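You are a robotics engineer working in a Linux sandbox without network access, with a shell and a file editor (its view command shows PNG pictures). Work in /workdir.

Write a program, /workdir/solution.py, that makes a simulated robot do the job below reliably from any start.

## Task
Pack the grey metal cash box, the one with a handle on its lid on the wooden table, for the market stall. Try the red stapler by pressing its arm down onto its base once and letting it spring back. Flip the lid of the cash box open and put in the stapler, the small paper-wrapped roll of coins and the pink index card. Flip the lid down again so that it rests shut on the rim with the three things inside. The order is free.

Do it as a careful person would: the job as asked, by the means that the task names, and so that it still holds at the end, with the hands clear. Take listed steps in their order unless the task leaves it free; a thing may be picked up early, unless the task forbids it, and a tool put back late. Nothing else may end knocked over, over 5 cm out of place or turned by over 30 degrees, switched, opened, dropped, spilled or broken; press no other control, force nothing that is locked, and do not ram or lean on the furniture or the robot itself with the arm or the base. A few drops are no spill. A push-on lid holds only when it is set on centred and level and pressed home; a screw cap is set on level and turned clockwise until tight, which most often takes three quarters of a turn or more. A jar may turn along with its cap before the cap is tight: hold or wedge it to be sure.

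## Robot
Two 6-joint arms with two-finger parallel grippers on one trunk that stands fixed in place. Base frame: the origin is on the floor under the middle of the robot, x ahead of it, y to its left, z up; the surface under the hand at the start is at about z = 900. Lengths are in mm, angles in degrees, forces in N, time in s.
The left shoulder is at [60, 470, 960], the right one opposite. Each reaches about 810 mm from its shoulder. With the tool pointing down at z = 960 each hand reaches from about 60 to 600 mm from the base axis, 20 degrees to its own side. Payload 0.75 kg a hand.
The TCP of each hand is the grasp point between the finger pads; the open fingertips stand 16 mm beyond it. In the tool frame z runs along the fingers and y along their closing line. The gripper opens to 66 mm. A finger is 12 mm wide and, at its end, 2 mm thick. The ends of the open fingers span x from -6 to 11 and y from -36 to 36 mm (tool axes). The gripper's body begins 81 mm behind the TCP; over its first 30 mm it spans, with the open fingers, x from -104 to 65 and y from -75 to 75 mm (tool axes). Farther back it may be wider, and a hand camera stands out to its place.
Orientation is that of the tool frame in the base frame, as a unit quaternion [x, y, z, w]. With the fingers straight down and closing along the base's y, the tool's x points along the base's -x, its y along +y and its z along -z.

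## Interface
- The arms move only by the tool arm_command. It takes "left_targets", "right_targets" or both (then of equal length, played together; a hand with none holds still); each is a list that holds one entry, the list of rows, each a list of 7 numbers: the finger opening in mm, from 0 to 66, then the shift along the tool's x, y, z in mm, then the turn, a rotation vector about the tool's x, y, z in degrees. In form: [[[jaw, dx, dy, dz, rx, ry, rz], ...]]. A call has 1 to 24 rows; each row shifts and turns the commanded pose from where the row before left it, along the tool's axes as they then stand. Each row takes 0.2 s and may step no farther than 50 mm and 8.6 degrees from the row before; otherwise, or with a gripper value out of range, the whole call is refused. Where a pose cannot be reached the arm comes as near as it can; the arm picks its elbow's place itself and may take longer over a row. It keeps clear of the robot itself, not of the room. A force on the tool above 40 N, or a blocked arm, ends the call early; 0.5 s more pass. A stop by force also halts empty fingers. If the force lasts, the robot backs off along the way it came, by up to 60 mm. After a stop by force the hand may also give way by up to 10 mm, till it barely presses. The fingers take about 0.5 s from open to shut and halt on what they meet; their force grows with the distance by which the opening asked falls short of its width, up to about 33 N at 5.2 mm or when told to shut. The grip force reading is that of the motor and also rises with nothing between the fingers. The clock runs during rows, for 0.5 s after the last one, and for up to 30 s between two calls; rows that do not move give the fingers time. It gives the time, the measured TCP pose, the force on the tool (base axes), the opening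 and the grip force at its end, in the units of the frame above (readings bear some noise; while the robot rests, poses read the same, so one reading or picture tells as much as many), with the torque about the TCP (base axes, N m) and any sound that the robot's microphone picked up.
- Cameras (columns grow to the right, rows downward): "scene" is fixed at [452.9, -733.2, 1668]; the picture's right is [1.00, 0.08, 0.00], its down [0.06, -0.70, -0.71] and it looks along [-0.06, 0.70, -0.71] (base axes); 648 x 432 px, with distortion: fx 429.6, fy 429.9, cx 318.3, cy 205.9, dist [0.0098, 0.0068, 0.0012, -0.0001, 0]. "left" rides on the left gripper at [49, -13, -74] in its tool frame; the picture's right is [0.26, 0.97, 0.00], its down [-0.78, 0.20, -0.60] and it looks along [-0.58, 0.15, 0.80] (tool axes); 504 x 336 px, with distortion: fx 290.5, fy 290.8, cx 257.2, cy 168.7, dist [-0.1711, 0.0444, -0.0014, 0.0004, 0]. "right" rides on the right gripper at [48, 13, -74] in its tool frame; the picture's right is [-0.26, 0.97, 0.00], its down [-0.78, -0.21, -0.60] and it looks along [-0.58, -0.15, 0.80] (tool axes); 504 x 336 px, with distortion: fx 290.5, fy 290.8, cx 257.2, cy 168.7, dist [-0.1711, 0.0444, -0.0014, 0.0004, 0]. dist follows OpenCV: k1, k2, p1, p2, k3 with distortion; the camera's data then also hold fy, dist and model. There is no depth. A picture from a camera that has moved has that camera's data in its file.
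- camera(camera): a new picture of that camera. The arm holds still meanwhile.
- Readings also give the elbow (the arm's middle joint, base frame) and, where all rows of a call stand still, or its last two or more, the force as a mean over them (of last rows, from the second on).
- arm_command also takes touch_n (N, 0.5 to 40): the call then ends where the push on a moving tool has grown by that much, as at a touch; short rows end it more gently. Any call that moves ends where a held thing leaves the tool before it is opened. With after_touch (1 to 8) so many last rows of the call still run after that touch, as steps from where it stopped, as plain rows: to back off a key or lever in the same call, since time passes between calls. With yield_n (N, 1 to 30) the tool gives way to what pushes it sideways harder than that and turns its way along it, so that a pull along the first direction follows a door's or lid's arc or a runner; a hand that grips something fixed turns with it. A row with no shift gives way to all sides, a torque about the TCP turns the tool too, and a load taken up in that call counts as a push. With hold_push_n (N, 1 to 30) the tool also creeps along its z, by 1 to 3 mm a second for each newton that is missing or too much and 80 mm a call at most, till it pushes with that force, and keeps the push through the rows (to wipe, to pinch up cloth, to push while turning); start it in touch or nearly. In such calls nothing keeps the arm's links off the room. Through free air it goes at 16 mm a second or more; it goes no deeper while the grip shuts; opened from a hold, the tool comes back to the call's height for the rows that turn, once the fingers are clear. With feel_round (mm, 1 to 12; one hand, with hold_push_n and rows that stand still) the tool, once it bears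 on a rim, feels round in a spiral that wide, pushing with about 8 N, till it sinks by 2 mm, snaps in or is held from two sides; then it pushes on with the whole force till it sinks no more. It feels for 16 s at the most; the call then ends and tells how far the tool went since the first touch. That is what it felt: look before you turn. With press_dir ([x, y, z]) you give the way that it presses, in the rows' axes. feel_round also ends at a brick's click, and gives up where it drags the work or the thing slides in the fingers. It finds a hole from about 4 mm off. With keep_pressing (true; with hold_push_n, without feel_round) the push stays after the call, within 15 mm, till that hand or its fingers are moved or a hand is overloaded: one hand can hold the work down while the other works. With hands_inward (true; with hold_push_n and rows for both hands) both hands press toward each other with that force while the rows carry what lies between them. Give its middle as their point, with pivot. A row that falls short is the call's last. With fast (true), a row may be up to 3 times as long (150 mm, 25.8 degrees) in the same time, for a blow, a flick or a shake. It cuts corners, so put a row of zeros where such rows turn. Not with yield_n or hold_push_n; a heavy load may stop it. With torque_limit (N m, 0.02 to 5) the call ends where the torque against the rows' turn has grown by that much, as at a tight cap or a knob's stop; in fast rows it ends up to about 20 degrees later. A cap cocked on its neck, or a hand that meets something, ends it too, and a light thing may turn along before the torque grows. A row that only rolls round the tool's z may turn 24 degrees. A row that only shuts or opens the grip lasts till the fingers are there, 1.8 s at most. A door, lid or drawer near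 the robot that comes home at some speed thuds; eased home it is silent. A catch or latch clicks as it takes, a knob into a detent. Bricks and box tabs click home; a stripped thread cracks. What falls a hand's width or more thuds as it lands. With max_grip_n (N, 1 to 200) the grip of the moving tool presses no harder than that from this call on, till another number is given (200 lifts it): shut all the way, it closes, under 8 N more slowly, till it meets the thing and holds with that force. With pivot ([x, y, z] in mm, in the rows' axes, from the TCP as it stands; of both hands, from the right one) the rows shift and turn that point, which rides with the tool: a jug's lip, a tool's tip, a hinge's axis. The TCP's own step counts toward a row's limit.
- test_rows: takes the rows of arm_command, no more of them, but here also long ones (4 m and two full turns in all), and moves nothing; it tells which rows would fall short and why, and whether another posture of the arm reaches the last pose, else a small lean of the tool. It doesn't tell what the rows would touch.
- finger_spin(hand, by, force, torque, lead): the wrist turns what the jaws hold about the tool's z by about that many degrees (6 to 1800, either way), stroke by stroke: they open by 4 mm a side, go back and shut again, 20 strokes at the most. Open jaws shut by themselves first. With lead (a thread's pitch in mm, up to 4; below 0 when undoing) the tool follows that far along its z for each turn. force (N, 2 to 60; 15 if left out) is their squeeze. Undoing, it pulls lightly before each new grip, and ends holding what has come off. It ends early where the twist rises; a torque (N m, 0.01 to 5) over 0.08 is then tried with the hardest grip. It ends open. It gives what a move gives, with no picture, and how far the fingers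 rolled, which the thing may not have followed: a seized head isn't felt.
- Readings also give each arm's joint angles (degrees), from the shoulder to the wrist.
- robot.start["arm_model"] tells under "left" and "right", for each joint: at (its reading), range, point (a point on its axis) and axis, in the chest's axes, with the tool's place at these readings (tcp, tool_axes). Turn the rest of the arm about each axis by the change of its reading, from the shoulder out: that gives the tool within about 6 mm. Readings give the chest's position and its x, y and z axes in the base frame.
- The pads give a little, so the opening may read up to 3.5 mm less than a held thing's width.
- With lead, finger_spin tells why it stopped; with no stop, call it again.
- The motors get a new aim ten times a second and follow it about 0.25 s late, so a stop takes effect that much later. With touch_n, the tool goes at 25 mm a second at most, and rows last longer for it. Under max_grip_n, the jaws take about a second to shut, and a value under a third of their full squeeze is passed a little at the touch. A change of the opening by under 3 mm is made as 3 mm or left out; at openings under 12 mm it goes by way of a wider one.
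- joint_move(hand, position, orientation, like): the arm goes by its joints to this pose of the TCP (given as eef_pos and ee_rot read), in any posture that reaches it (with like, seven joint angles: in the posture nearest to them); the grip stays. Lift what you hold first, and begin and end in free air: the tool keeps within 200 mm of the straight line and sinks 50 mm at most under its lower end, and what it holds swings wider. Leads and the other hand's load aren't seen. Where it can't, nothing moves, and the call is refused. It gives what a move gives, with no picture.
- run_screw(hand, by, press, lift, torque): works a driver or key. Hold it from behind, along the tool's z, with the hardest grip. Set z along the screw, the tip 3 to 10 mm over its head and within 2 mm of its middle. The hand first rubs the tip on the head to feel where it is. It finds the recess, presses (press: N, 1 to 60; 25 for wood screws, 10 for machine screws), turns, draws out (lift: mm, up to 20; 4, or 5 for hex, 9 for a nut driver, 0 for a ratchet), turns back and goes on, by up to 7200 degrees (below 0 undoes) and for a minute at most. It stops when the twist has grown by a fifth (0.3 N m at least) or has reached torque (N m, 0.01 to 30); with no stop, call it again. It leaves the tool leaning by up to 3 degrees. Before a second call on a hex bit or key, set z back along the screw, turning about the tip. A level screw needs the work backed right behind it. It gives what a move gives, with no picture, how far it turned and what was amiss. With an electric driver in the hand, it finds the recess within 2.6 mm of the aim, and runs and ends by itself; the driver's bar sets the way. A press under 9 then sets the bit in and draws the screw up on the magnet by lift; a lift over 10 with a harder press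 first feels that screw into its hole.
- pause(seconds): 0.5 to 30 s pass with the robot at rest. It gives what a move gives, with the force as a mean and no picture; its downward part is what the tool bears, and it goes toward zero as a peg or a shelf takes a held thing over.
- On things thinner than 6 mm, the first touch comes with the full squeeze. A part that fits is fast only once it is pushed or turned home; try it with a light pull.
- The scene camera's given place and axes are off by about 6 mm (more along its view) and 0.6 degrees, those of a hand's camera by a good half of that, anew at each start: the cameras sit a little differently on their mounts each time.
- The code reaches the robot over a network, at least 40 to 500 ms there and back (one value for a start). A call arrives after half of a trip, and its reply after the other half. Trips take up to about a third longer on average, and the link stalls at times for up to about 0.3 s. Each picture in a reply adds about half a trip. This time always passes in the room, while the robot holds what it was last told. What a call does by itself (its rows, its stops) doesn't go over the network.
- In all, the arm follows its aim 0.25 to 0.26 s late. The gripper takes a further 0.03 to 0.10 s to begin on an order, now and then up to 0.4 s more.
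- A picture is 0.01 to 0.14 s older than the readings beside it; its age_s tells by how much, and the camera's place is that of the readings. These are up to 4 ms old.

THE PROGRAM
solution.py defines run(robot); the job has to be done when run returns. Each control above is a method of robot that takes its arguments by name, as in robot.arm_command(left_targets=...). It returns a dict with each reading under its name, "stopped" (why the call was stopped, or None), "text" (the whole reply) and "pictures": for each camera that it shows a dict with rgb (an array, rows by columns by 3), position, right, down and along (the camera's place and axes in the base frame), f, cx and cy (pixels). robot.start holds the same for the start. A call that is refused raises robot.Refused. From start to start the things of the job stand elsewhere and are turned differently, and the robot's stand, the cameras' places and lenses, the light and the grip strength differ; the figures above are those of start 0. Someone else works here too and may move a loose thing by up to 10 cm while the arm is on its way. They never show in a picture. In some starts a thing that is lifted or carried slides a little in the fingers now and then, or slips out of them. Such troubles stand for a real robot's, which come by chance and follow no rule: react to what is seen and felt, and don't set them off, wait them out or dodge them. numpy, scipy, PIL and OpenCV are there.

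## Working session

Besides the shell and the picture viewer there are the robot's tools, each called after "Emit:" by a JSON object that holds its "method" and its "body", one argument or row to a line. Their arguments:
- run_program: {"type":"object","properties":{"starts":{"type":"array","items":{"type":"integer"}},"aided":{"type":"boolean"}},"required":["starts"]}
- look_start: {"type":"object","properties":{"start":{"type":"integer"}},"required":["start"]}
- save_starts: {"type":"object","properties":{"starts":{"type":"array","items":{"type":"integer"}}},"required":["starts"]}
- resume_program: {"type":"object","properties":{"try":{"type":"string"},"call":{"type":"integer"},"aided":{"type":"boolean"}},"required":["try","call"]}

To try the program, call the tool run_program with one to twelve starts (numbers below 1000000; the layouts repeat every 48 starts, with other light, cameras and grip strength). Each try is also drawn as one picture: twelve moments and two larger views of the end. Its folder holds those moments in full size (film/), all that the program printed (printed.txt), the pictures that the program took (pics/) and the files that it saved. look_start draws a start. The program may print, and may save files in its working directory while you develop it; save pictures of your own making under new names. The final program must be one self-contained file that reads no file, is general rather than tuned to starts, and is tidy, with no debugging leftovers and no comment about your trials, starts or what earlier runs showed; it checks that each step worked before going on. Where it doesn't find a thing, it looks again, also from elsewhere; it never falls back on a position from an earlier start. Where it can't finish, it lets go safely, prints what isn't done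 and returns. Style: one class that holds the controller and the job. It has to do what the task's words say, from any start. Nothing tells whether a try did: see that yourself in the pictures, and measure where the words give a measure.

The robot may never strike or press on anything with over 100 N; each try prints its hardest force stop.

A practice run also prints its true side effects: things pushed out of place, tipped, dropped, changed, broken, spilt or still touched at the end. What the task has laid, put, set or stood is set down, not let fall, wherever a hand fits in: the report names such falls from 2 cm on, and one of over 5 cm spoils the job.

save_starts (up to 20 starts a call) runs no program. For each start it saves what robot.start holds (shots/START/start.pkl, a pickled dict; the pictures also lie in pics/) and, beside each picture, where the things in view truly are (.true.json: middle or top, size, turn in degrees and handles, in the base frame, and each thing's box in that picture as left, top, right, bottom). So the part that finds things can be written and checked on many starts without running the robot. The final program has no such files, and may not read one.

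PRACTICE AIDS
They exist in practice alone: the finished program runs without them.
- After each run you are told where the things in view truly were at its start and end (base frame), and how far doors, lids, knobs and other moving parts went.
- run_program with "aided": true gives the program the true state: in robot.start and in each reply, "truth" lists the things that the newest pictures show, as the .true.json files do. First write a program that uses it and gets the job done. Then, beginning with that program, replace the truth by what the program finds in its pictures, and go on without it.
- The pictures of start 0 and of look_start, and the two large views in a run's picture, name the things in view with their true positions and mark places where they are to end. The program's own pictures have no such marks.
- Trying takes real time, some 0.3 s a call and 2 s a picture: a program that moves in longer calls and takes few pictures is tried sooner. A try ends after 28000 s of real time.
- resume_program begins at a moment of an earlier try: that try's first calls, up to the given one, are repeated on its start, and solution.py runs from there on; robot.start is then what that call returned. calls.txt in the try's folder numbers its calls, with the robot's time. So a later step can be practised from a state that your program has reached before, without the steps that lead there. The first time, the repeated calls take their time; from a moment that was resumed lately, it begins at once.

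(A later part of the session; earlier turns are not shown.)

```bash
cd /workdir; sed -n 620,1010p solution.py
```

```text
        """The same for the things, as far as nothing else stands before or behind their outlines."""
        to_camera = inverse(self.camera_pose(view))
        cover, outlines = view.hidden.copy(), []
        for name, thing in self.things.items():
            shapes = [thing.parts[0], apply(hinged(self.lid), thing.parts[1])] if name == BOX else thing.parts
            for shape in shapes if thing.found else []:
                outline = self.outline_of(view, to_camera @ self.pose_of(name), shape, 4)
                if outline is not None:
                    cv2.fillPoly(cover, [np.round(outline[1]).astype(np.int32)], 1.0)
                    if name in (BOX, STAPLER, CARD):
                        outlines.append((name, outline))
        samples = []
        for name, (points, pixels, normals) in outlines:
            clear = self.sample(cover, (pixels + 3 * normals)[None], 1)[0] < 0.1
            clear &= (points[:, Z] > 30) | (name != BOX)
            samples.append((name, self.things[name].colour, points[clear], pixels[clear], normals[clear]))
        if self.things[BOX].found and not self.lid:
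            samples.append(self.seam_samples(view, to_camera @ self.pose_of(BOX)))
        return [sample for sample in samples if len(sample[2])]

    def seam_samples(self, view, pose):
        """The same for the dark line between the box and its shut lid, on the walls that face the camera."""
        along = np.arange(-108, 109, 8.0)
        points = np.array([(x, y, 53) for x in along[abs(along) > 40] for y in (-84, 84)]
                          + [(x, y, 53) for y in along[abs(along) < 70] for x in (-125, 125)])
        outward = np.where(abs(points) == [125, 84, 0], np.sign(points), 0)
        to_eye = inverse(pose)[:3, 3] - points
        facing = (to_eye * outward).sum(1) > 0.3 * np.linalg.norm(to_eye, axis=1)
        points, pixels, normals = self.with_normals(view, pose, points, points + np.cross(outward, [0, 0, 0.3]))
        clear = facing & (self.sample(view.hidden, pixels[None], 1)[0] < 0.1)
        return BOX, "line", points[clear], pixels[clear], normals[clear]

    def find_edges(self, view, owner, colour, pixels, normals, reach):
        """How far along each normal the part's colour ends, and whether it plainly does so."""
        offsets = np.arange(-int(reach.max()) - 4, int(reach.max()) + 5)
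        lines = pixels[:, None] + normals[:, None] * offsets[:, None]
        share = self.sample(view.maps[colour], lines)
        blocked = self.sample(view.hidden if owner else np.zeros_like(view.hidden), lines, 1) > 0.1
        windows = np.lib.stride_tricks.sliding_window_view
        kernel = [0, 0, 0, 1, 1.6, 1, 0, 0, 0] if colour == "line" else [1, 1, 1, 0.6, 0, -0.6, -1, -1, -1]
        drop = windows(share, 9, axis=1) @ np.array(kernel) / 3.6
        drop[windows(blocked, 9, axis=1).any(-1) | (abs(offsets[4:-4]) > reach[:, None])] = 0
        rows = np.arange(len(pixels))
        best = (drop * (1 - 0.3 * (offsets[4:-4] / reach[:, None]) ** 2)).argmax(1)
        if colour == "line":
            near = share[rows[:, None], best[:, None] + np.arange(2, 7)] ** 2 + 1e-6
            return offsets[4:-4][best] + near @ np.arange(-2, 3) / near.sum(1), drop[rows, best] > 0.2
        colours = self.sample(view.rgb, lines)[rows[:, None], best[:, None] + np.arange(1, 8)]
        colours = colours - 0.8 * colours.mean(-1, keepdims=True)
        contrast = colours[:, 0] - colours[:, -1]
        inside = np.einsum("ijk,ik->ij", colours - colours[:, -1:], contrast)
        inside = np.clip(inside / (np.square(contrast).sum(1, keepdims=True) + 1e-6), 0, 1)
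        return offsets[4:-4][best] + inside.sum(1) - 3.5, drop[rows, best] > 0.4

    def refine(self, views, samples_of):
        """Fit the estimate to the outlines in pictures."""
        prior, stiffness = self.state.copy(), np.linalg.inv(self.covariance)
        for shrink in (1, 0.7, 0.45, 0.3, 0.15, 0, 0):
            states, found = self.varied_states(), []
            for view in views:
                to_camera = inverse(self.camera_pose(view, states))
                for owner, colour, points, pixels, normals in samples_of(view):
                    pose = self.pose_of(owner, states) if owner else self.carrier_pose(view, states)
                    seen = apply(to_camera @ pose, points)
                    slopes = ((self.pixels(view, seen[1:]) - pixels) * normals).sum(-1).T / 1e-3
                    spread = np.sqrt(((slopes @ self.covariance) * slopes).sum(1))
                    reach = np.clip(shrink * np.minimum(3 * spread, 40), 3, 5 if colour == "line" else None)
                    miss, plain = self.find_edges(view, owner, colour, pixels, normals, reach)
                    noise = np.hypot(1.2, view.focal[0] / seen[0, :, Z]) * (1.5 if colour == "cool" else 1)
                    found.append(np.c_[miss, reach, noise, slopes][plain])
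            if sum(map(len, found)) < 12:
                self.state = prior
                return
            found = np.vstack(found)
            (misses, reaches, noises), slopes, change = found[:, :3].T, found[:, 3:], np.zeros(len(prior))
            for scale in (1, 0.5, 0.3, 0.2, 0.2):
                left = misses - slopes @ change
                weights = 1 / (noises ** 2 + (reaches / 4) ** 2) / (1 + (left / (scale * reaches + 0.3)) ** 2)
                information = stiffness + slopes.T @ (slopes * weights[:, None])
                pull = slopes.T @ (weights * misses) + stiffness @ (prior - self.state)
                change = np.linalg.solve(information, pull)
            self.state = self.state + change
        self.covariance = np.linalg.inv(information)

    def fit_fingers(self, arm, views):
        """Find how a hand's camera truly sits, from the fingertips: they are dark in every picture."""
        own = [view for view in views if view.name == arm.name] + [arm.sight]
        arm.sight.maps["dark"] = np.min([view.maps["dark"] for view in own], 0)
        self.refine([arm.sight], self.finger_samples)
        for view in own:
            view.hidden = self.hidden_by_arms(view)

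    # ---------------------------------------------------------------- moving
    # Goals are true joint angles. The commands add the joints' estimated errors, their
    # friction and sag, and a bias that is learned from where the arm comes to rest.

    def note(self, reply):
        self.heard += str(reply.get("heard", ""))
        for arm in self.arms.values():
            arm.measured = shift(*reply[arm.name + "_eef_pos"])
            arm.measured[:3, :3] = Rotation.from_quat(reply[arm.name + "_ee_rot"]).as_matrix()
            arm.read = self.joints_for(arm, arm.measured)
            arm.width = reply[arm.name + "_grip_width"]
            arm.force = np.linalg.norm(reply[arm.name + "_ft_force"])

    def true_joints(self, arm):
        return arm.read + self.joint_errors(arm, self.weight_torques(arm, arm.read), self.state)

    def tool(self, arm):
        return self.tool_at(arm, self.true_joints(arm))

    def anchor(self, arm):
        """Make the commanded pose, which all rows start from, a known one."""
        arm.command = arm.measured
        self.note(self.robot.joint_move(hand=arm.name, position=arm.command[:3, 3].tolist(),
                                        orientation=Rotation.from_matrix(arm.command[:3, :3]).as_quat().tolist()))
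        arm.goal = self.true_joints(arm)

    def send(self, arm, poses, fast=False):
        """Command tool poses, in rows of an allowed length."""
        rows = []
        for pose in poses:
            step = step_between(arm.command, pose)
            length = max(np.linalg.norm(step[:3]) / 49.9, np.linalg.norm(step[3:]) / 8.3) / (3 if fast else 1)
            for left in range(int(length) + 1, 0, -1):
                step = step_between(arm.command, pose) / left
                rows.append([float(arm.jaw)] + step.tolist())
                arm.command = arm.command @ motion(step)
        for first in range(0, len(rows), 24):
            reply = self.robot.arm_command(**{arm.name + "_targets": [rows[first:first + 24]]}, fast=fast)
            self.note(reply)
            if reply["stopped"]:
                arm.command, arm.goal = arm.measured, self.true_joints(arm)
                if "measured" not in reply["stopped"]:
                    self.anchor(arm)
                raise Setback(reply["stopped"])
            if "out of reach" in reply["text"]:
                self.anchor(arm)
                raise Setback("the arm fell short")

    def drive(self, arm, path, free=True):
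        """Go through joint positions. In touch with something (not free), the misses teach nothing."""
        reference = self.true_joints(arm) if free else arm.goal
        commands = []
        for joints in path:
            moving = abs(joints - reference) > DEAD_BAND
            arm.heading = np.where(moving, np.sign(joints - reference), arm.heading)
            reference = np.where(moving | ((joints - reference) * arm.heading > 0), joints, reference)
            torques = self.weight_torques(arm, joints)
            lag = (SAG * torques - (FRICTION + LOAD_FRICTION * abs(torques)) * arm.heading
                   + np.where(arm.heading > 0, *arm.bias))
            commands.append(joints - self.joint_errors(arm, torques, self.state) - lag)
        self.send(arm, self.tool_at(arm, np.clip(commands, *JOINT_ENDS)))
        arm.goal = path[-1]
        if free:
            miss = np.clip(self.true_joints(arm) - arm.goal, -0.9, 0.9)
            arm.bias += np.where(miss * arm.heading < 0, 0.8, 0.4) * miss * [arm.heading > 0, arm.heading < 0]

    @staticmethod
    def eased(count):
        """Shares of a move's way, with short last steps."""
        return np.r_[np.arange(1, count), count - 0.5, count - 0.2, count] / count

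    def glide(self, arm, poses, pace=20.0, free=True):
        """Go through one or more tool poses on straight lines, by about pace mm a row."""
        poses, last, way = np.reshape(poses, (-1, 4, 4)), self.tool_at(arm, arm.goal), []
        for number, pose in enumerate(poses, 1):
            step = step_between(last, pose)
            count = int(max(np.linalg.norm(step[:3]) / pace, np.linalg.norm(step[3:]) / 5)) + 1
            shares = self.eased(count) if number == len(poses) else np.arange(1, count + 1) / count
            way.extend(last @ motion(shares[:, None] * step))
            last = pose
        path = self.joints_for(arm, np.array(way))
        if ((path < JOINT_LOW - JOINT_RESERVE) | (path > JOINT_HIGH + JOINT_RESERVE)).any():
            raise Setback("the way is out of reach")
        self.drive(arm, path, free)

    def settle(self, arm):
        """Correct what is left between the goal and where the tool rests."""
        for most in (20, 12, 12):
            miss = np.linalg.norm((self.tool(arm) - self.tool_at(arm, arm.goal))[:3, 3])
            if miss > most:
                raise Setback("the hand has met something")
            if miss > 1.5:
                self.drive(arm, [arm.goal] * 2)

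    def sink(self, arm, pose, most, lag=3.5):
        """Lower the tool to a pose and on, in short steps, till something holds it up by a lag. Tells if so."""
        self.glide(arm, shift(z=14) @ pose, 12)
        self.settle(arm)
        self.glide(arm, shift(z=1) @ pose, 4, False)
        for depth in range(2, most + 1, 3):
            before = (self.tool(arm) - pose)[Z, 3]
            self.glide(arm, shift(z=-depth) @ pose, free=False)
            height = (self.tool(arm) - pose)[Z, 3]
            if height + depth > lag and before - height < 1.5:
                return True
        return False

    def set_jaw(self, arm, opening):
        if opening != arm.jaw:
            arm.jaw = opening
            self.send(arm, [arm.command] * 2)

    def grip(self, arm, name, widths):
        self.set_jaw(arm, 0)
        if not widths[0] <= arm.width <= widths[1]:
            raise Setback(f"the fingers missed the {name}")

    def back_off(self, arm):
        """Draw the tool back along its fingers, or straight up where the arm cannot do that."""
        tool = self.tool(arm)
        if self.attempt(partial(self.glide, arm, tool @ shift(z=-40), free=False)):
            self.glide(arm, shift(z=40) @ tool, free=False)

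    def travel(self, arm, target):
        """Go to joint angles through free air, by a detour where the straight way is not clear."""
        start = self.true_joints(arm)
        jaw = max(arm.jaw, arm.width)
        shares = np.linspace(0, 1, 27)[:, None]

        def gaps(paths, load_radius=10):
            return self.gaps(arm, paths, jaw, self.blocks(self.lid), load=self.load_balls(arm, load_radius))

        def risk(paths):
            """A load may shift or slip, so it likes more room, and the table under it."""
            inside = (self.tool_at(arm, paths) @ arm.grip)[..., X, 3] - self.edge - 30
            return np.square(np.minimum([gaps(paths, 45), inside], 0) / 20).sum(0).mean(-1)

        ends = gaps(np.array([start, target]))
        wanted = np.minimum(ends[0] + 120 * shares[:, 0], ends[1] + 120 * (1 - shares[:, 0])).clip(None, 15) - 3

        def bent(shares, *bulge):
            bulge = np.stack(bulge, -1)[..., None, :]
            return (start + shares * (target - start) + bulge[..., :6] * np.sin(np.pi * shares)
                    + bulge[..., 6:] * np.sin(2 * np.pi * shares))

        def recipe(*bulge):
            paths = bent(shares, *bulge)
            inside = np.minimum(paths - JOINT_LOW, JOINT_HIGH - paths) + JOINT_RESERVE
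            dislike = np.square(bulge).sum(0) / 1000 + (risk(paths[:, 2::3]) if arm.load else 0)
            return [inside / 2, (gaps(paths) - wanted) / 3], dislike

        bulge = np.zeros(12)
        if arm.load or (gaps(bent(shares, *bulge)) < wanted).any():
            bounds = np.array([(-1, 1)] * 6 + [(-0.5, 0.5)] * 6)
            plans = (self.optimise(recipe, most * bounds, 300) for most in (20, 45, 60))
            bulge = self.best(islice((plan for plan in plans if plan.slack >= 0), 1), "there is no clear way").values
        tools = self.tool_at(arm, bent(shares, *bulge))
        steps = np.array([step_between(*pair) for pair in zip(tools, tools[1:])])
        rows = np.maximum(np.linalg.norm(steps[:, :3], axis=1) / 36, np.linalg.norm(steps[:, 3:], axis=1) / 7)
        rows = np.r_[0, np.cumsum(rows + 1e-6)]
        marks = np.interp(self.eased(int(rows[-1]) + 1) * rows[-1], rows, shares[:, 0])
        self.drive(arm, bent(marks[:, None], *bulge))

    def take_turn(self, arm):
        """Park the other arm, so that this one has the table to itself."""
        for other in self.arms.values():
            if other is not arm and abs(other.read - other.home).max() > 8:
                self.travel(other, other.home)

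    # -------------------------------------------------------------- planning
    # A recipe turns a batch of trial values into slacks and a dislike. A slack under 0
    # rules a trial out, unless nothing else is left; from 1 on it is comfortable.

    def blocks(self, lid, without=()):
        """Boxes that the arms keep clear of: name, pose and half sizes."""
        near, far = (self.edge, self.edge) if self.edge else (280, 400)
        fixed = [("table", (near, 1400), (-1200, 1200), (400, TABLE)),
                 ("stand", (-500, 195), (-700, 700), (400, 835)),
                 ("tray", (near + 190, 1400), (self.tray_side, 1200), (400, TABLE + 28)),
                 ("scales", (near + 20, 1400), (-1200, self.right_end), (400, TABLE + 22)),
                 ("binder", (near + 385, 1400), (self.tray_side, 1200), (400, 1800)),
                 ("wall", (near + (500 if self.things[PRESS].found else 385), 1400), (-1200, 1200), (400, 1800)),
                 ("shelves", (near + 150, 1400), (self.left_end, 1200), (400, 2000))]
        fixed += [("arm base", (0, 120), (y - 60, y + 60), (400, 1010)) for y in (470, -470)]
        if not self.edge:
            fixed.append(("unseen", (near, 1400), (-1200, 1200), (400, TABLE + 150)))
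        blocks = [(name, shift(*np.mean(spans, 1)), np.ptp(spans, axis=1) / 2) for name, *spans in fixed]
        for name, thing in self.things.items():
            if thing.found and name not in without:
                pose = self.pose_of(name)
                blocks += [(name, pose @ shift(*middle), half) for middle, half in thing.blocks]
                if name == BOX:
                    blocks.append(("floor", pose, (119, 78, BOX_FLOOR)))
                    blocks += [(other, pose @ inside @ shift(*middle), half)
                               for other, inside in self.packed.items() for middle, half in self.things[other].blocks]
                    pose = pose @ hinged(lid)
                    blocks += [("lid", pose @ shift(*middle), half) for middle, half in LID_BLOCKS]
        return [block for block in blocks if block[0] not in without]

    @contextmanager
    def supposing(self, place):
        """Plan as if the box stood at another place."""
        true_place, self.state[self.slots[BOX]] = self.place_of(BOX), place
        try:
            yield
        finally:
            self.state[self.slots[BOX]] = true_place

    def load_balls(self, arm, least_radius):
        """The balls of what the arm carries, in the tool's frame."""
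        if arm.load is None:
            return np.zeros((0, 4))
        balls = self.things[arm.load].balls
        return np.c_[apply(arm.grip, balls[:, :3]), balls[:, 3].clip(least_radius)]

    @staticmethod
    def distances(points, pose, half):
        """How far points lie outside a box (below 0: inside)."""
        to_box = inverse(pose).astype(np.float32)
        local = to_box[:3, :3] @ points.reshape(-1, 3).T
        local += to_box[:3, 3:]
        np.abs(local, out=local)
        local -= np.float32(half)[:, None]
        inside = np.minimum(local.max(0), 0)
        np.maximum(local, 0, out=local)
        return (inside + np.sqrt(np.einsum("ij,ij->j", local, local))).reshape(points.shape[:-1])

    def gaps(self, arm, joints, jaw, blocks, touch=None, load=np.zeros((0, 4))):
        """The least room around the arm, beyond a margin that grows away from the fingertips.

        touch tells, by a block's name, up to how many mm from their tips the fingers may touch it.
        """
        balls = self.hand_balls(jaw)
        centres, radii = self.arm_balls(arm, joints, np.vstack([balls, load]))
        depths = np.r_[TIP - balls[:, Z], np.full(len(radii) - len(balls), 300)]
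        depths[len(balls):len(balls) + len(load)] = 45
        radii = radii + np.interp(depths, [0, 110, 300], [1, 5, 12])
        self.swept.append((centres, radii))
        trials = np.moveaxis(centres.astype(np.float32), (-2, -3), (0, 1)).reshape(len(radii), joints.shape[-2], -1, 3)
        trials, radii = np.ascontiguousarray(trials), np.float32(radii)[:, None]
        middles = trials.mean(2)
        reaches = np.sqrt(np.square(trials - middles[:, :, None]).sum(-1).max(2)) + radii
        rooms = np.full(trials.shape[:-1], AMPLE, np.float32)
        for name, pose, half in blocks:
            near = self.distances(middles, pose, half) < reaches + AMPLE
            near &= depths[:, None] >= (touch or {}).get(name, 0)
            rooms[near] = np.minimum(rooms[near], self.distances(trials[near], pose, half) - (radii * near)[near, None])
        return rooms.min(0).T.reshape(joints.shape[:-1])

    def slacks(self, arm, poses, jaw, blocks, touch=None):
        """Slacks of a run of tool poses: joint ranges, joint jumps and room."""
        joints = self.joints_for(arm, poses)
        inside = np.minimum(joints - JOINT_LOW, JOINT_HIGH - joints) / JOINT_EASE
        jumps = (70 - abs(np.diff(joints, axis=-2))) / 25
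        near = inside.min((-2, -1)) > -1
        room = np.full(len(joints), -2.0)
        if near.any():
            room[near] = self.gaps(arm, joints[near], jaw, blocks, touch).min(-1) / 10
        return [inside.min(-2), jumps.min((-2, -1), initial=1), room]

    def thing_slack(self, name, poses, blocks, margin=0.0):
        """Slack of the room around a thing that is moved through poses, apart from what it lies on."""
        balls = self.things[name].balls
        centres = apply(poses, balls[:, :3]).astype(np.float32)
        self.swept.append((centres, balls[:, 3] + margin))
        rooms = [(self.distances(centres, pose, half) - balls[:, 3] - margin).min((-2, -1))
                 for block, pose, half in blocks if block not in ("table", "floor", "stand", CARD)]
        return np.min(rooms + [np.full(centres.shape[:-3], 12)], 0) / 12

    def optimise(self, recipe, bounds, count=500):
        """Breed the best values within bounds. The plan also holds the balls that its motions sweep."""
        low, high = np.array(bounds, float).T
        values = self.random.uniform(low, high, (3 * count, len(low)))
        for spread in np.geomspace(0.3, 0.012, 7 + len(low)):
            self.swept = []
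            slacks, dislike = recipe(*values.T)
            slacks = np.hstack([np.reshape(slack, (len(values), -1)) for slack in slacks])
            penalties = np.clip(1 - slacks, 0, 1) ** 2 + 8 * np.maximum(0.25 - slacks, 0) + 3 * (slacks < 0)
            costs = penalties.sum(1) + dislike
            order = np.argsort(costs)[:count // 20]
            plan = SimpleNamespace(values=values[order[0]], cost=costs[order[0]], slack=slacks[order[0]].min())
            values = np.repeat(values[order], 20, axis=0)
            changed, crossed = self.random.random((2, *values.shape)) < [[[min(3 / len(low), 0.5)]], [[0.15]]]
            changed[::20] = crossed[::20] = False
            values = np.where(crossed, self.random.permutation(values), values)
            values = (values + changed * self.random.normal(size=values.shape) * spread * (high - low)).clip(low, high)
        self.swept = []
        recipe(*plan.values[:, None])
        plan.swept = [np.c_[centres.reshape(-1, 3), np.resize(radii, centres.size // 3)]
                      for centres, radii in self.swept]
        return plan

    def plans(self, recipe, bounds):
        """The best plan of each arm that has one, for a recipe that takes the arm first."""
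        plans = []
        for arm in self.arms.values():
            plans.append(self.optimise(partial(recipe, arm), bounds))
            plans[-1].arm = arm
        return [plan for plan in plans if plan.slack >= self.least_slack]
```

```bash
cd /workdir; sed -n 1010,1400p solution.py
```

```text
        return [plan for plan in plans if plan.slack >= self.least_slack]

    def best(self, plans, complaint="there is no way"):
        """The best of some plans. If none will do, later ones may give up a part of the margins."""
        plans = [plan for plan in plans if plan.slack >= self.least_slack]
        if not plans:
            self.least_slack = max(self.least_slack - 0.15, -0.45)
            raise Setback(complaint)
        return min(plans, key=lambda plan: plan.cost)

    @staticmethod
    def least_cost(plans):
        return min((plan.cost for plan in plans), default=np.inf)

    # --------------------------------------------------------------- looking

    def picture(self, name):
        return self.make_view(name, self.robot.camera(camera=name)["pictures"][name])

    def in_sight(self, view, cameras, points):
        """Which points a camera would show, neither behind an arm nor behind the things."""
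        seen = apply(inverse(cameras), points)
        pixels = self.pixels(view, seen).reshape(-1, len(points), 2)
        shown = (self.sample(view.hidden, pixels, 1) < 0.1).reshape(seen.shape[:-1])
        for name, pose, half in self.blocks(self.lid):
            outside = self.distances(points, pose, half) > 10
            if name == BOX or name == "lid" or name in self.things and outside.all():
                eyes = apply(inverse(pose), cameras[..., None, :3, 3])
                rays = apply(inverse(pose), points) - eyes + 1e-6
                hits = np.stack([(-np.array(half) - eyes) / rays, (half - eyes) / rays])
                enter, leave = hits.min(0).max(-1), hits.max(0).min(-1)
                shown &= (enter > leave) | (enter > 0.97) | (leave < 0)
        return shown

    def share_in_sight(self, view, name):
        return self.in_sight(view, self.camera_pose(view), self.spots(name)).mean()

    def plan_look(self, arm, points, distance, near=None, azimuths=(-180, 180), tilts=(0, 45)):
        """Joints for a picture of points, from about a distance and if possible close to given joints."""
        near = self.true_joints(arm) if near is None else near
        middle, blocks = points.mean(0), self.blocks(self.lid)
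        mount = arm.sight.mount @ motion(self.state[self.slots[arm.name, "mount"]])

        def cameras(azimuth, tilt, roll, away, nod):
            return shift(*middle) @ aimed(azimuth, tilt, roll) @ shift(z=-away) @ turn(X, nod)

        def recipe(*values):
            tools = cameras(*values) @ inverse(mount)
            missed = 1 - self.in_sight(arm.sight, cameras(*values), points).mean(-1)
            detour = np.square((self.joints_for(arm, tools) - near) / [40, 40, 40, 70, 70, 120]).sum(-1)
            return (self.slacks(arm, tools[:, None], OPEN, blocks),
                    8 * missed + 0.3 * detour + 3 * np.log(values[3] / distance) ** 2)

        bounds = [azimuths, tilts, (-270, 270), (0.7 * distance, 2.2 * distance), (-22, 8)]
        plan = self.optimise(recipe, bounds, 300)
        plan.arm, plan.joints = arm, self.joints_for(arm, cameras(*plan.values) @ inverse(mount))
        return plan

    def look(self, *plans):
        """Carry out the best of some planned looks."""
        plan = self.best(plans, "there is no place to look from")
        self.take_turn(plan.arm)
        self.set_jaw(plan.arm, OPEN)
        self.travel(plan.arm, plan.joints)
        return self.picture(plan.arm.name)

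    def observe(self, view, wanted=None):
        """Bring the estimate up to date with a picture. Tells whether the wanted thing shows in it."""
        for key, slots in self.slots.items():
            drift = 1.0 if key in self.things else 0.04 if key[1] == "offset" else 0
            self.covariance[slots, slots] += (3 * drift if key == wanted else drift) ** 2
        shown = wanted is not None and self.track(wanted, view, 0)
        for name in (*PACKED, BOX):
            if name != wanted and self.things[name].found and self.share_in_sight(view, name) > 0.3:
                self.track(name, view, 0.15)
        self.refine([view], self.thing_samples)
        if shown and wanted == BOX:
            self.scene = self.picture("scene")
        return shown

    def values_at(self, view, points, colour):
        """A colour map's values at rows of points, masked where they are hidden."""
        pixels = self.pixels(view, apply(inverse(self.camera_pose(view)), points))
        return np.ma.array(self.sample(view.maps[colour], pixels), mask=self.sample(view.hidden, pixels, 1) > 0.1)

    def lid_shows_shut(self, view):
        """A shut lid is plain grey, and its handle is the one line on it."""
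        xs, ys = np.arange(-104.0, 105, 2), np.arange(-68.0, 69)
        points = apply(self.pose_of(BOX), grid(xs, ys[:, None], LID_TOP + 3.5))
        light = self.values_at(view, points, "light")
        lines = abs(light[6:-6] - (light[:-12] + light[12:]) / 2)
        handle, rest = lines[abs(ys[6:-6]) < 11][:, abs(xs) < 38].max(0), lines[:, abs(xs) > 60].max(0)
        if min(handle.count(), rest.count()) < 8:
            raise Setback("the top of the cash box is hidden")
        return np.ma.median(handle) > 1.5 * np.ma.median(rest) and self.values_at(view, points, "cool").mean() > 0.92

    def fit_with_lid(self, view, angle):
        """Suppose the lid at an angle, and tell how well the box then fits a picture."""
        self.lid = angle
        return self.match_grid(BOX, view, self.place_of(BOX), (129, 129), 3, np.linspace(-24, 24, 17))[1].max()

    def inspect(self, arm=None):
        """Look at the box from above, and see whether its lid is open. Gives the picture."""
        inside = [(x, y, z) for x in np.linspace(-100, 100, 7) for y, z in ((-50, 25), (0, 25), (50, 25), (0, 85))]
        points = np.vstack([apply(self.pose_of(BOX), np.array(inside)), self.spots(BOX)])
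        lid = self.lid
        try:
            for distance in (340, 420, 290):
                self.lid = LID_OPEN
                view = self.look(*(self.plan_look(each, points, distance, tilts=(0, 30))
                                   for each in ([arm] if arm else self.arms.values())))
                self.lid = max((0.0, LID_OPEN), key=partial(self.fit_with_lid, view))
                if (shown := self.observe(view, BOX)) and self.lid_shows_shut(view) == (self.lid == 0):
                    lid = self.lid
                    break
        finally:
            self.lid = lid
        if not shown:
            self.rediscover(BOX)
            raise Setback("the cash box was not where it had been")
        return view

    def find(self, arm, name, near=None):
        """Have a close look at a thing, and search for it if it is gone. Gives the picture."""
        if self.things[name].found:
            for distance in (340, 420) if name == BOX else (190, 330):
                view = self.look(self.plan_look(arm, self.spots(name), distance, near))
                if self.observe(view, name):
                    return view
        self.rediscover(name)
        raise Setback(f"the {name} was not where it had been")

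    def check_unmoved(self, name, planned):
        if abs(self.place_of(name) - planned).max() > 15:
            raise Setback(f"the {name} has been moved")

    def likeness(self, first, second):
        """How well the lines of the box agree in two pictures of the scene camera: 1 if fully, about 0 if not at all."""
        corners = self.pixels(first, apply(inverse(self.camera_pose(first)), self.spots(BOX))).astype(np.int32)
        inside = cv2.fillConvexPoly(np.zeros_like(first.hidden), cv2.convexHull(corners), 1.0) > 0
        inside &= cv2.dilate(first.hidden + second.hidden, np.ones((9, 9), np.uint8)) < 0.1
        slopes = np.array([np.gradient(cv2.GaussianBlur(view.maps["light"], (0, 0), 1.2)) for view in (first, second)])
        slopes = np.tanh(slopes[..., inside] / 0.05).reshape(2, 2 * inside.sum())
        products = slopes @ slopes.T + 30
        return products[0, 1] / np.sqrt(products[0, 0] * products[1, 1])

    def follow_box(self):
        """Notice by the scene camera if the box has been moved. From close up, a hand's camera shows too little."""
        before, self.scene = self.scene, self.picture("scene")
        if self.likeness(before, self.scene) < 0.42:
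            places, scores = self.match_grid(BOX, self.scene, self.place_of(BOX), (99, 99), 3, np.linspace(-36, 36, 25))
            self.believe(BOX, places[np.unravel_index(scores.argmax(), scores.shape)], 15)
            raise Setback("the cash box has been moved")

    def check_in_place(self, arm, name):
        """See that a thing has stayed where it was, although the hand's camera may take in only a part of it."""
        planned, view = self.place_of(name), self.picture(arm.name)
        shown = self.observe(view, name if name != BOX and self.share_in_sight(view, name) > 0.8 else None)
        if name == BOX:
            self.follow_box()
        self.check_unmoved(name, planned)
        if not shown and name != BOX:
            probes = np.array(self.things[name].probes)
            seen = self.in_sight(view, self.camera_pose(view), apply(self.pose_of(name), probes[:, :3]))
            most = seen @ np.maximum(0.8 * probes[:, 3], -0.2 * probes[:, 3]) / probes[:, 3].clip(0).sum()
            score = self.match_grid(name, view, self.place_of(name), (9, 9), 1.5, np.arange(-6, 7, 3))[1].max()
            if most > 0.2 and score < (self.things[name].plain - 0.13) * most:
                raise Setback(f"the {name} does not show where it was")

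    def prepare(self, arm, name, poses):
        """Look at a thing, go to the first of the poses that a function gives, and look again. Gives the poses."""
        planned = self.place_of(name)
        self.find(arm, name, self.joints_for(arm, poses()[0]))
        self.check_unmoved(name, planned)
        self.travel(arm, self.joints_for(arm, poses()[0]))
        self.settle(arm)
        self.check_in_place(arm, name)
        return poses()

    def scan(self):
        """Pictures of the whole front of the table, from somewhat different places each time."""
        for hand, middles in (("left", (310, 90)), ("right", (-420, -230, -40))):
            for middle in middles:
                points = np.array([(x, middle + y, TABLE + 20) for x in np.linspace(290, 690 - abs(middle) / 3, 6)
                                   for y in np.linspace(-170, 170, 6)])
                points += self.random.normal(0, 10, 3)
                yield self.look(self.plan_look(self.arms[hand], points, 380, tilts=(0, 35)))

    def locate(self, name, views):
        self.discover(name, views)
        for view in views if self.things[name].found else []:
            self.track(name, view)

    def rediscover(self, name):
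        self.things[name].found = False
        views = []
        for view in self.scan():
            self.observe(view)
            views.append(view)
        views.append(self.picture("scene"))
        self.locate(name, views)
        if not self.things[name].found:
            raise Setback(f"the {name} is nowhere to be seen")
        if name == STAPLER:
            self.find_nose(views)

    def red_within(self, view):
        """By how many pixels the stapler's outline in a picture is more than half red."""
        pose = inverse(self.camera_pose(view)) @ self.pose_of(STAPLER)
        outline, mask = self.outline_of(view, pose, self.things[STAPLER].parts[0], 2), np.zeros_like(view.hidden)
        if outline is not None:
            cv2.fillPoly(mask, [np.round(16 * outline[1]).astype(np.int32)], 1.0, shift=4)
        return (mask * (view.maps["red"] - 0.5) * (1 - view.hidden)).sum()

    def find_nose(self, views):
        """Fit the stapler to pictures both ways round, and keep the way that fills its outlines better."""
        state, covariance, states, fills = self.state, self.covariance, [], []
        for spin in (0, 180):
            self.state, self.covariance = state.copy(), covariance.copy()
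            self.believe(STAPLER, self.place_of(STAPLER) + [0, 0, spin], 5)
            self.refine(views, self.thing_samples)
            states.append(self.state)
            fills.append([self.red_within(view) for view in views])
        gain = np.diff(fills, axis=0) / (np.abs(fills).sum(0) + 50)
        self.state, self.covariance = states[int(gain.sum() > 0)], covariance

    def edge_rises(self, view, xs, ys):
        """How plainly the table's wood begins at each x. From in front, the board's lower edge is what shows."""
        eye = self.camera_pose(view)[:3, 3]
        xs = np.arange(xs[0] - 3, xs[-1] + 20.5)
        pixels = self.level_pixels(view, xs - BOARD * np.maximum(xs - eye[X], 0) / (eye[Z] - TABLE + BOARD), ys, TABLE)
        light, clear = self.sample(view.maps["light"], pixels), self.sample(view.hidden, pixels, 1) < 0.1
        colour = np.max([self.sample(view.maps[name], pixels) for name in ("pink", "red", "orange", "grey")], 0)
        wood = clear & (light > -0.3) & (light < 0.6) & (colour < 0.4)
        usable = [clear[i] & wood[i + 6:i + 24].all(0) for i in range(len(xs) - 23)]
        return np.array([max(np.percentile((light[i + 6] - light[i])[columns], 40), 0) if columns.sum() > 12 else 0
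                         for i, columns in enumerate(usable)])

    def measure_edge(self, views, xs, ys):
        """Find the table's front edge within a range, where the pictures agree on it."""
        rises = sum(np.tanh(self.edge_rises(view, xs, ys)) for view in views)
        peak = np.convolve(rises, np.ones(7), "same").argmax()
        if rises[peak] < 0.1:
            raise Setback("the table's edge does not show")
        self.edge = np.average(xs, weights=rises ** 2 * (abs(xs - xs[peak]) < 7))

    def measure_tray(self, views):
        """Find how far to the left of the box the bare table goes, up to the next machine's tray."""
        nearest = apply(self.pose_of(BOX), self.things[BOX].parts[0])[:, Y].max() + 25
        xs, ys = self.edge + np.arange(215.0, 330, 5), nearest + np.arange(0.0, 120, 2)
        bare = np.zeros(len(ys), bool)
        for view in views:
            pixels = self.level_pixels(view, xs, ys, TABLE)
            bare |= (self.sample(np.maximum(view.maps["cool"], view.hidden), pixels, 1) < 0.3).mean(0) > 0.7
        self.tray_side = ys[bare].max(initial=nearest)

    def front_vote(self, view):
        """Above 0 if the box's y points to its front: the seam has the lip in its middle there, and no hinges."""
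        eye = (inverse(self.pose_of(BOX)) @ self.camera_pose(view))[:3, 3]
        side, elevation = np.sign(eye[Y]), bearing(eye[Z] - HINGE_Z, abs(eye[Y]) + HINGE_Y)
        strip = self.pose_of(BOX) @ turn(Z, 90 - 90 * side) @ shift(0, -HINGE_Y, HINGE_Z + 1) @ turn(X, elevation)
        xs, zs = np.arange(-106.0, 107, 2), np.arange(-7.0, 8)
        light = self.values_at(view, apply(strip, grid(xs, 0, zs[:, None])), "light")
        if elevation > 76 or light.count() < 0.75 * light.size:
            return 0.0
        light = light - light.mean(0)
        unlike = abs(light - np.ma.median(light, 1)[:, None]).mean(0)
        lip, hinges = np.ma.median(unlike[abs(xs) < 31]), np.ma.median(unlike[abs(abs(xs) - 69) < 17])
        return side * (lip - hinges) / (lip + hinges + 1e-6)

    def find_front(self, views):
        """Turn the box's frame so that its y points to the side with the lip."""
        for _ in range(4):
            votes = sum(map(self.front_vote, views))
            if abs(votes) > 0.9:
                self.state[self.slots[BOX][2]] += 180 * (votes < 0)
                return
            yaw = self.place_of(BOX)[2]
            wall = np.array([(x, 88, z) for x in np.linspace(-105, 105, 7) for z in (44, 64)])
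            views = views + [self.look(*(
                self.plan_look(arm, apply(self.pose_of(BOX), wall * [1, side, 1]), 300, None,
                               (yaw - 90 * side - 35, yaw - 90 * side + 35), (35, 65))
                for arm in self.arms.values() for side in (1, -1)))]
            self.observe(views[-1], BOX)
        raise Setback("the front of the cash box cannot be told from its back")

    def survey(self):
        """Find the things and the table's edge, and the errors of the arms and cameras along with them."""
        views = [self.picture("scene"), *self.scan()]
        for arm in self.arms.values():
            self.fit_fingers(arm, views)
        for name in (CARD, STAPLER, COINS, BOX):
            self.locate(name, views)
        self.refine(views, self.thing_samples)
        if self.things[STAPLER].found:
            self.find_nose(views)
        if self.things[CARD].found:
            self.left_end = self.place_of(CARD)[Y] + 70
        self.measure_edge(views, np.arange(230.0, 450), np.arange(-450, self.left_end - 20, 4.0))
        self.discover(STAMP, views, 1)
        self.discover(PRESS, views, 3)
        if self.things[STAMP].found:
            self.right_end = min(self.place_of(STAMP)[Y] - 105, -440)
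        if not self.things[BOX].found:
            raise Setback("the cash box is nowhere to be seen")
        self.measure_tray(views)
        self.find_front(views)
        self.box_home = self.place_of(BOX)

    # ------------------------------------------------------ stapler and coins

    def press_poses(self, *leaning):
        """Tool poses well over the stapler's nose, just over it, and with its arm down."""
        return self.pose_of(STAPLER) @ shift([52, 52, 54], 0, [90, 62, 38]) @ downward(*columns(*leaning)) @ tips()

    def plan_press(self):
        blocks = self.blocks(self.lid, [STAPLER])

        def recipe(arm, pitch, roll, flip):
            slacks = self.slacks(arm, self.press_poses(pitch, roll, flip), 14, blocks)
            return slacks, (pitch / 30) ** 2 + (roll / 25) ** 2

        return self.plans(recipe, [(-28, 28), (-24, 24), (0, 1)])

    def try_stapler(self):
        """Press the stapler's arm down step by step, till it is low and goes no further, and let it spring back."""
        if not self.things[STAPLER].found:
            self.rediscover(STAPLER)
        plans = self.plan_press()
        if not plans:
            self.set_aside(STAPLER)
        plan = self.best(plans or self.plan_press(), "the stapler cannot be pressed")
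        arm = plan.arm
        over, on, down = self.prepare(arm, STAPLER, partial(self.press_poses, *plan.values))
        self.set_jaw(arm, 14)
        self.glide(arm, on, 10)
        self.settle(arm)
        self.check_in_place(arm, STAPLER)
        left, self.heard = np.inf, ""
        for depth in (8, 16, 22, 28, 34, 40, 46, 52, 58, 64):
            stopped = self.attempt(partial(self.glide, arm, shift(z=-depth) @ on, free=False))
            left, before = min(left, (self.tool(arm) - down)[Z, 3]), left
            self.pressed = "thud" in self.heard or -8 < left < 8 and (before - left < 0.8 or bool(stopped))
            if self.pressed or stopped or left < -8:
                break
        if self.pressed and not stopped and arm.force < 30:
            self.attempt(partial(self.glide, arm, shift(z=-depth - 3) @ on, free=False))
        self.glide(arm, over, 10, False)
        if not self.pressed:
            self.rediscover(STAPLER)
            raise Setback("the stapler's arm did not go down onto its base")

    @staticmethod
    def grasp(name, along, pitch, roll, flip):
        """The tool's pose in the frame of the stapler or the coin roll."""
        balance, height, depth = (-7, 42, 21) if name == STAPLER else (0, 12.5, 11 - abs(roll) / 6)
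        return shift(balance + along, 0, height) @ downward(pitch, roll, flip) @ tips(-depth)

    @staticmethod
    def awkwardness(along, pitch, roll, _):
        return (along / 20) ** 2 + (pitch / 55) ** 2 + (roll / 35) ** 2

    def handling_slacks(self, arm, name, pose, grasp, blocks, taking):
        """Slacks of taking a thing up from a pose, or of setting it down there."""
        tool = pose @ grasp
        poses = stacked(shift(z=LIFT) @ tool, shift(z=LIFT / 2) @ tool, tool, tool @ shift(z=-25),
                        tool @ shift(z=-BACK_OFF))
        jaw = GRIPS[name].taking if taking else GRIPS[name].leaving
        slacks = self.slacks(arm, poses, jaw, blocks, touch=dict.fromkeys(("table", "floor", CARD), 22))
        return slacks if taking else slacks + [self.thing_slack(name, stacked(pose, shift(z=LIFT) @ pose), blocks)]

    def in_box(self, x, y, yaw):
        return self.pose_of(BOX) @ shift(x, y, BOX_FLOOR) @ turn(Z, yaw)

    def later_blocks(self, name):
        """What a thing will be taken among, with the lid open. Opening it may push the box back a little."""
        blocks, recoil = self.blocks(LID_OPEN, [name]), shift(*-RECOIL * self.pose_of(BOX)[:3, Y])
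        return blocks + [(block, recoil @ pose, half) for block, pose, half in blocks
                         if block in (BOX, "lid") and not self.lid]

    def plan_packing(self, name, take=True, reserved=()):
        """Plans to take the stapler or the coin roll and to put it into the open box, if possible off some balls."""
        blocks, later = self.blocks(LID_OPEN, [name]), self.later_blocks(name)

        def recipe(arm, x, y, yaw, *values):
            spot, grasp = self.in_box(x, y, yaw), self.grasp(name, *values)
            slacks = self.handling_slacks(arm, name, spot, grasp, blocks, False)
            if take:
                slacks += self.handling_slacks(arm, name, self.pose_of(name), grasp, later, True)
            return slacks, self.awkwardness(*values) + np.maximum(8 - self.room_among(name, spot, reserved), 0) / 6
```

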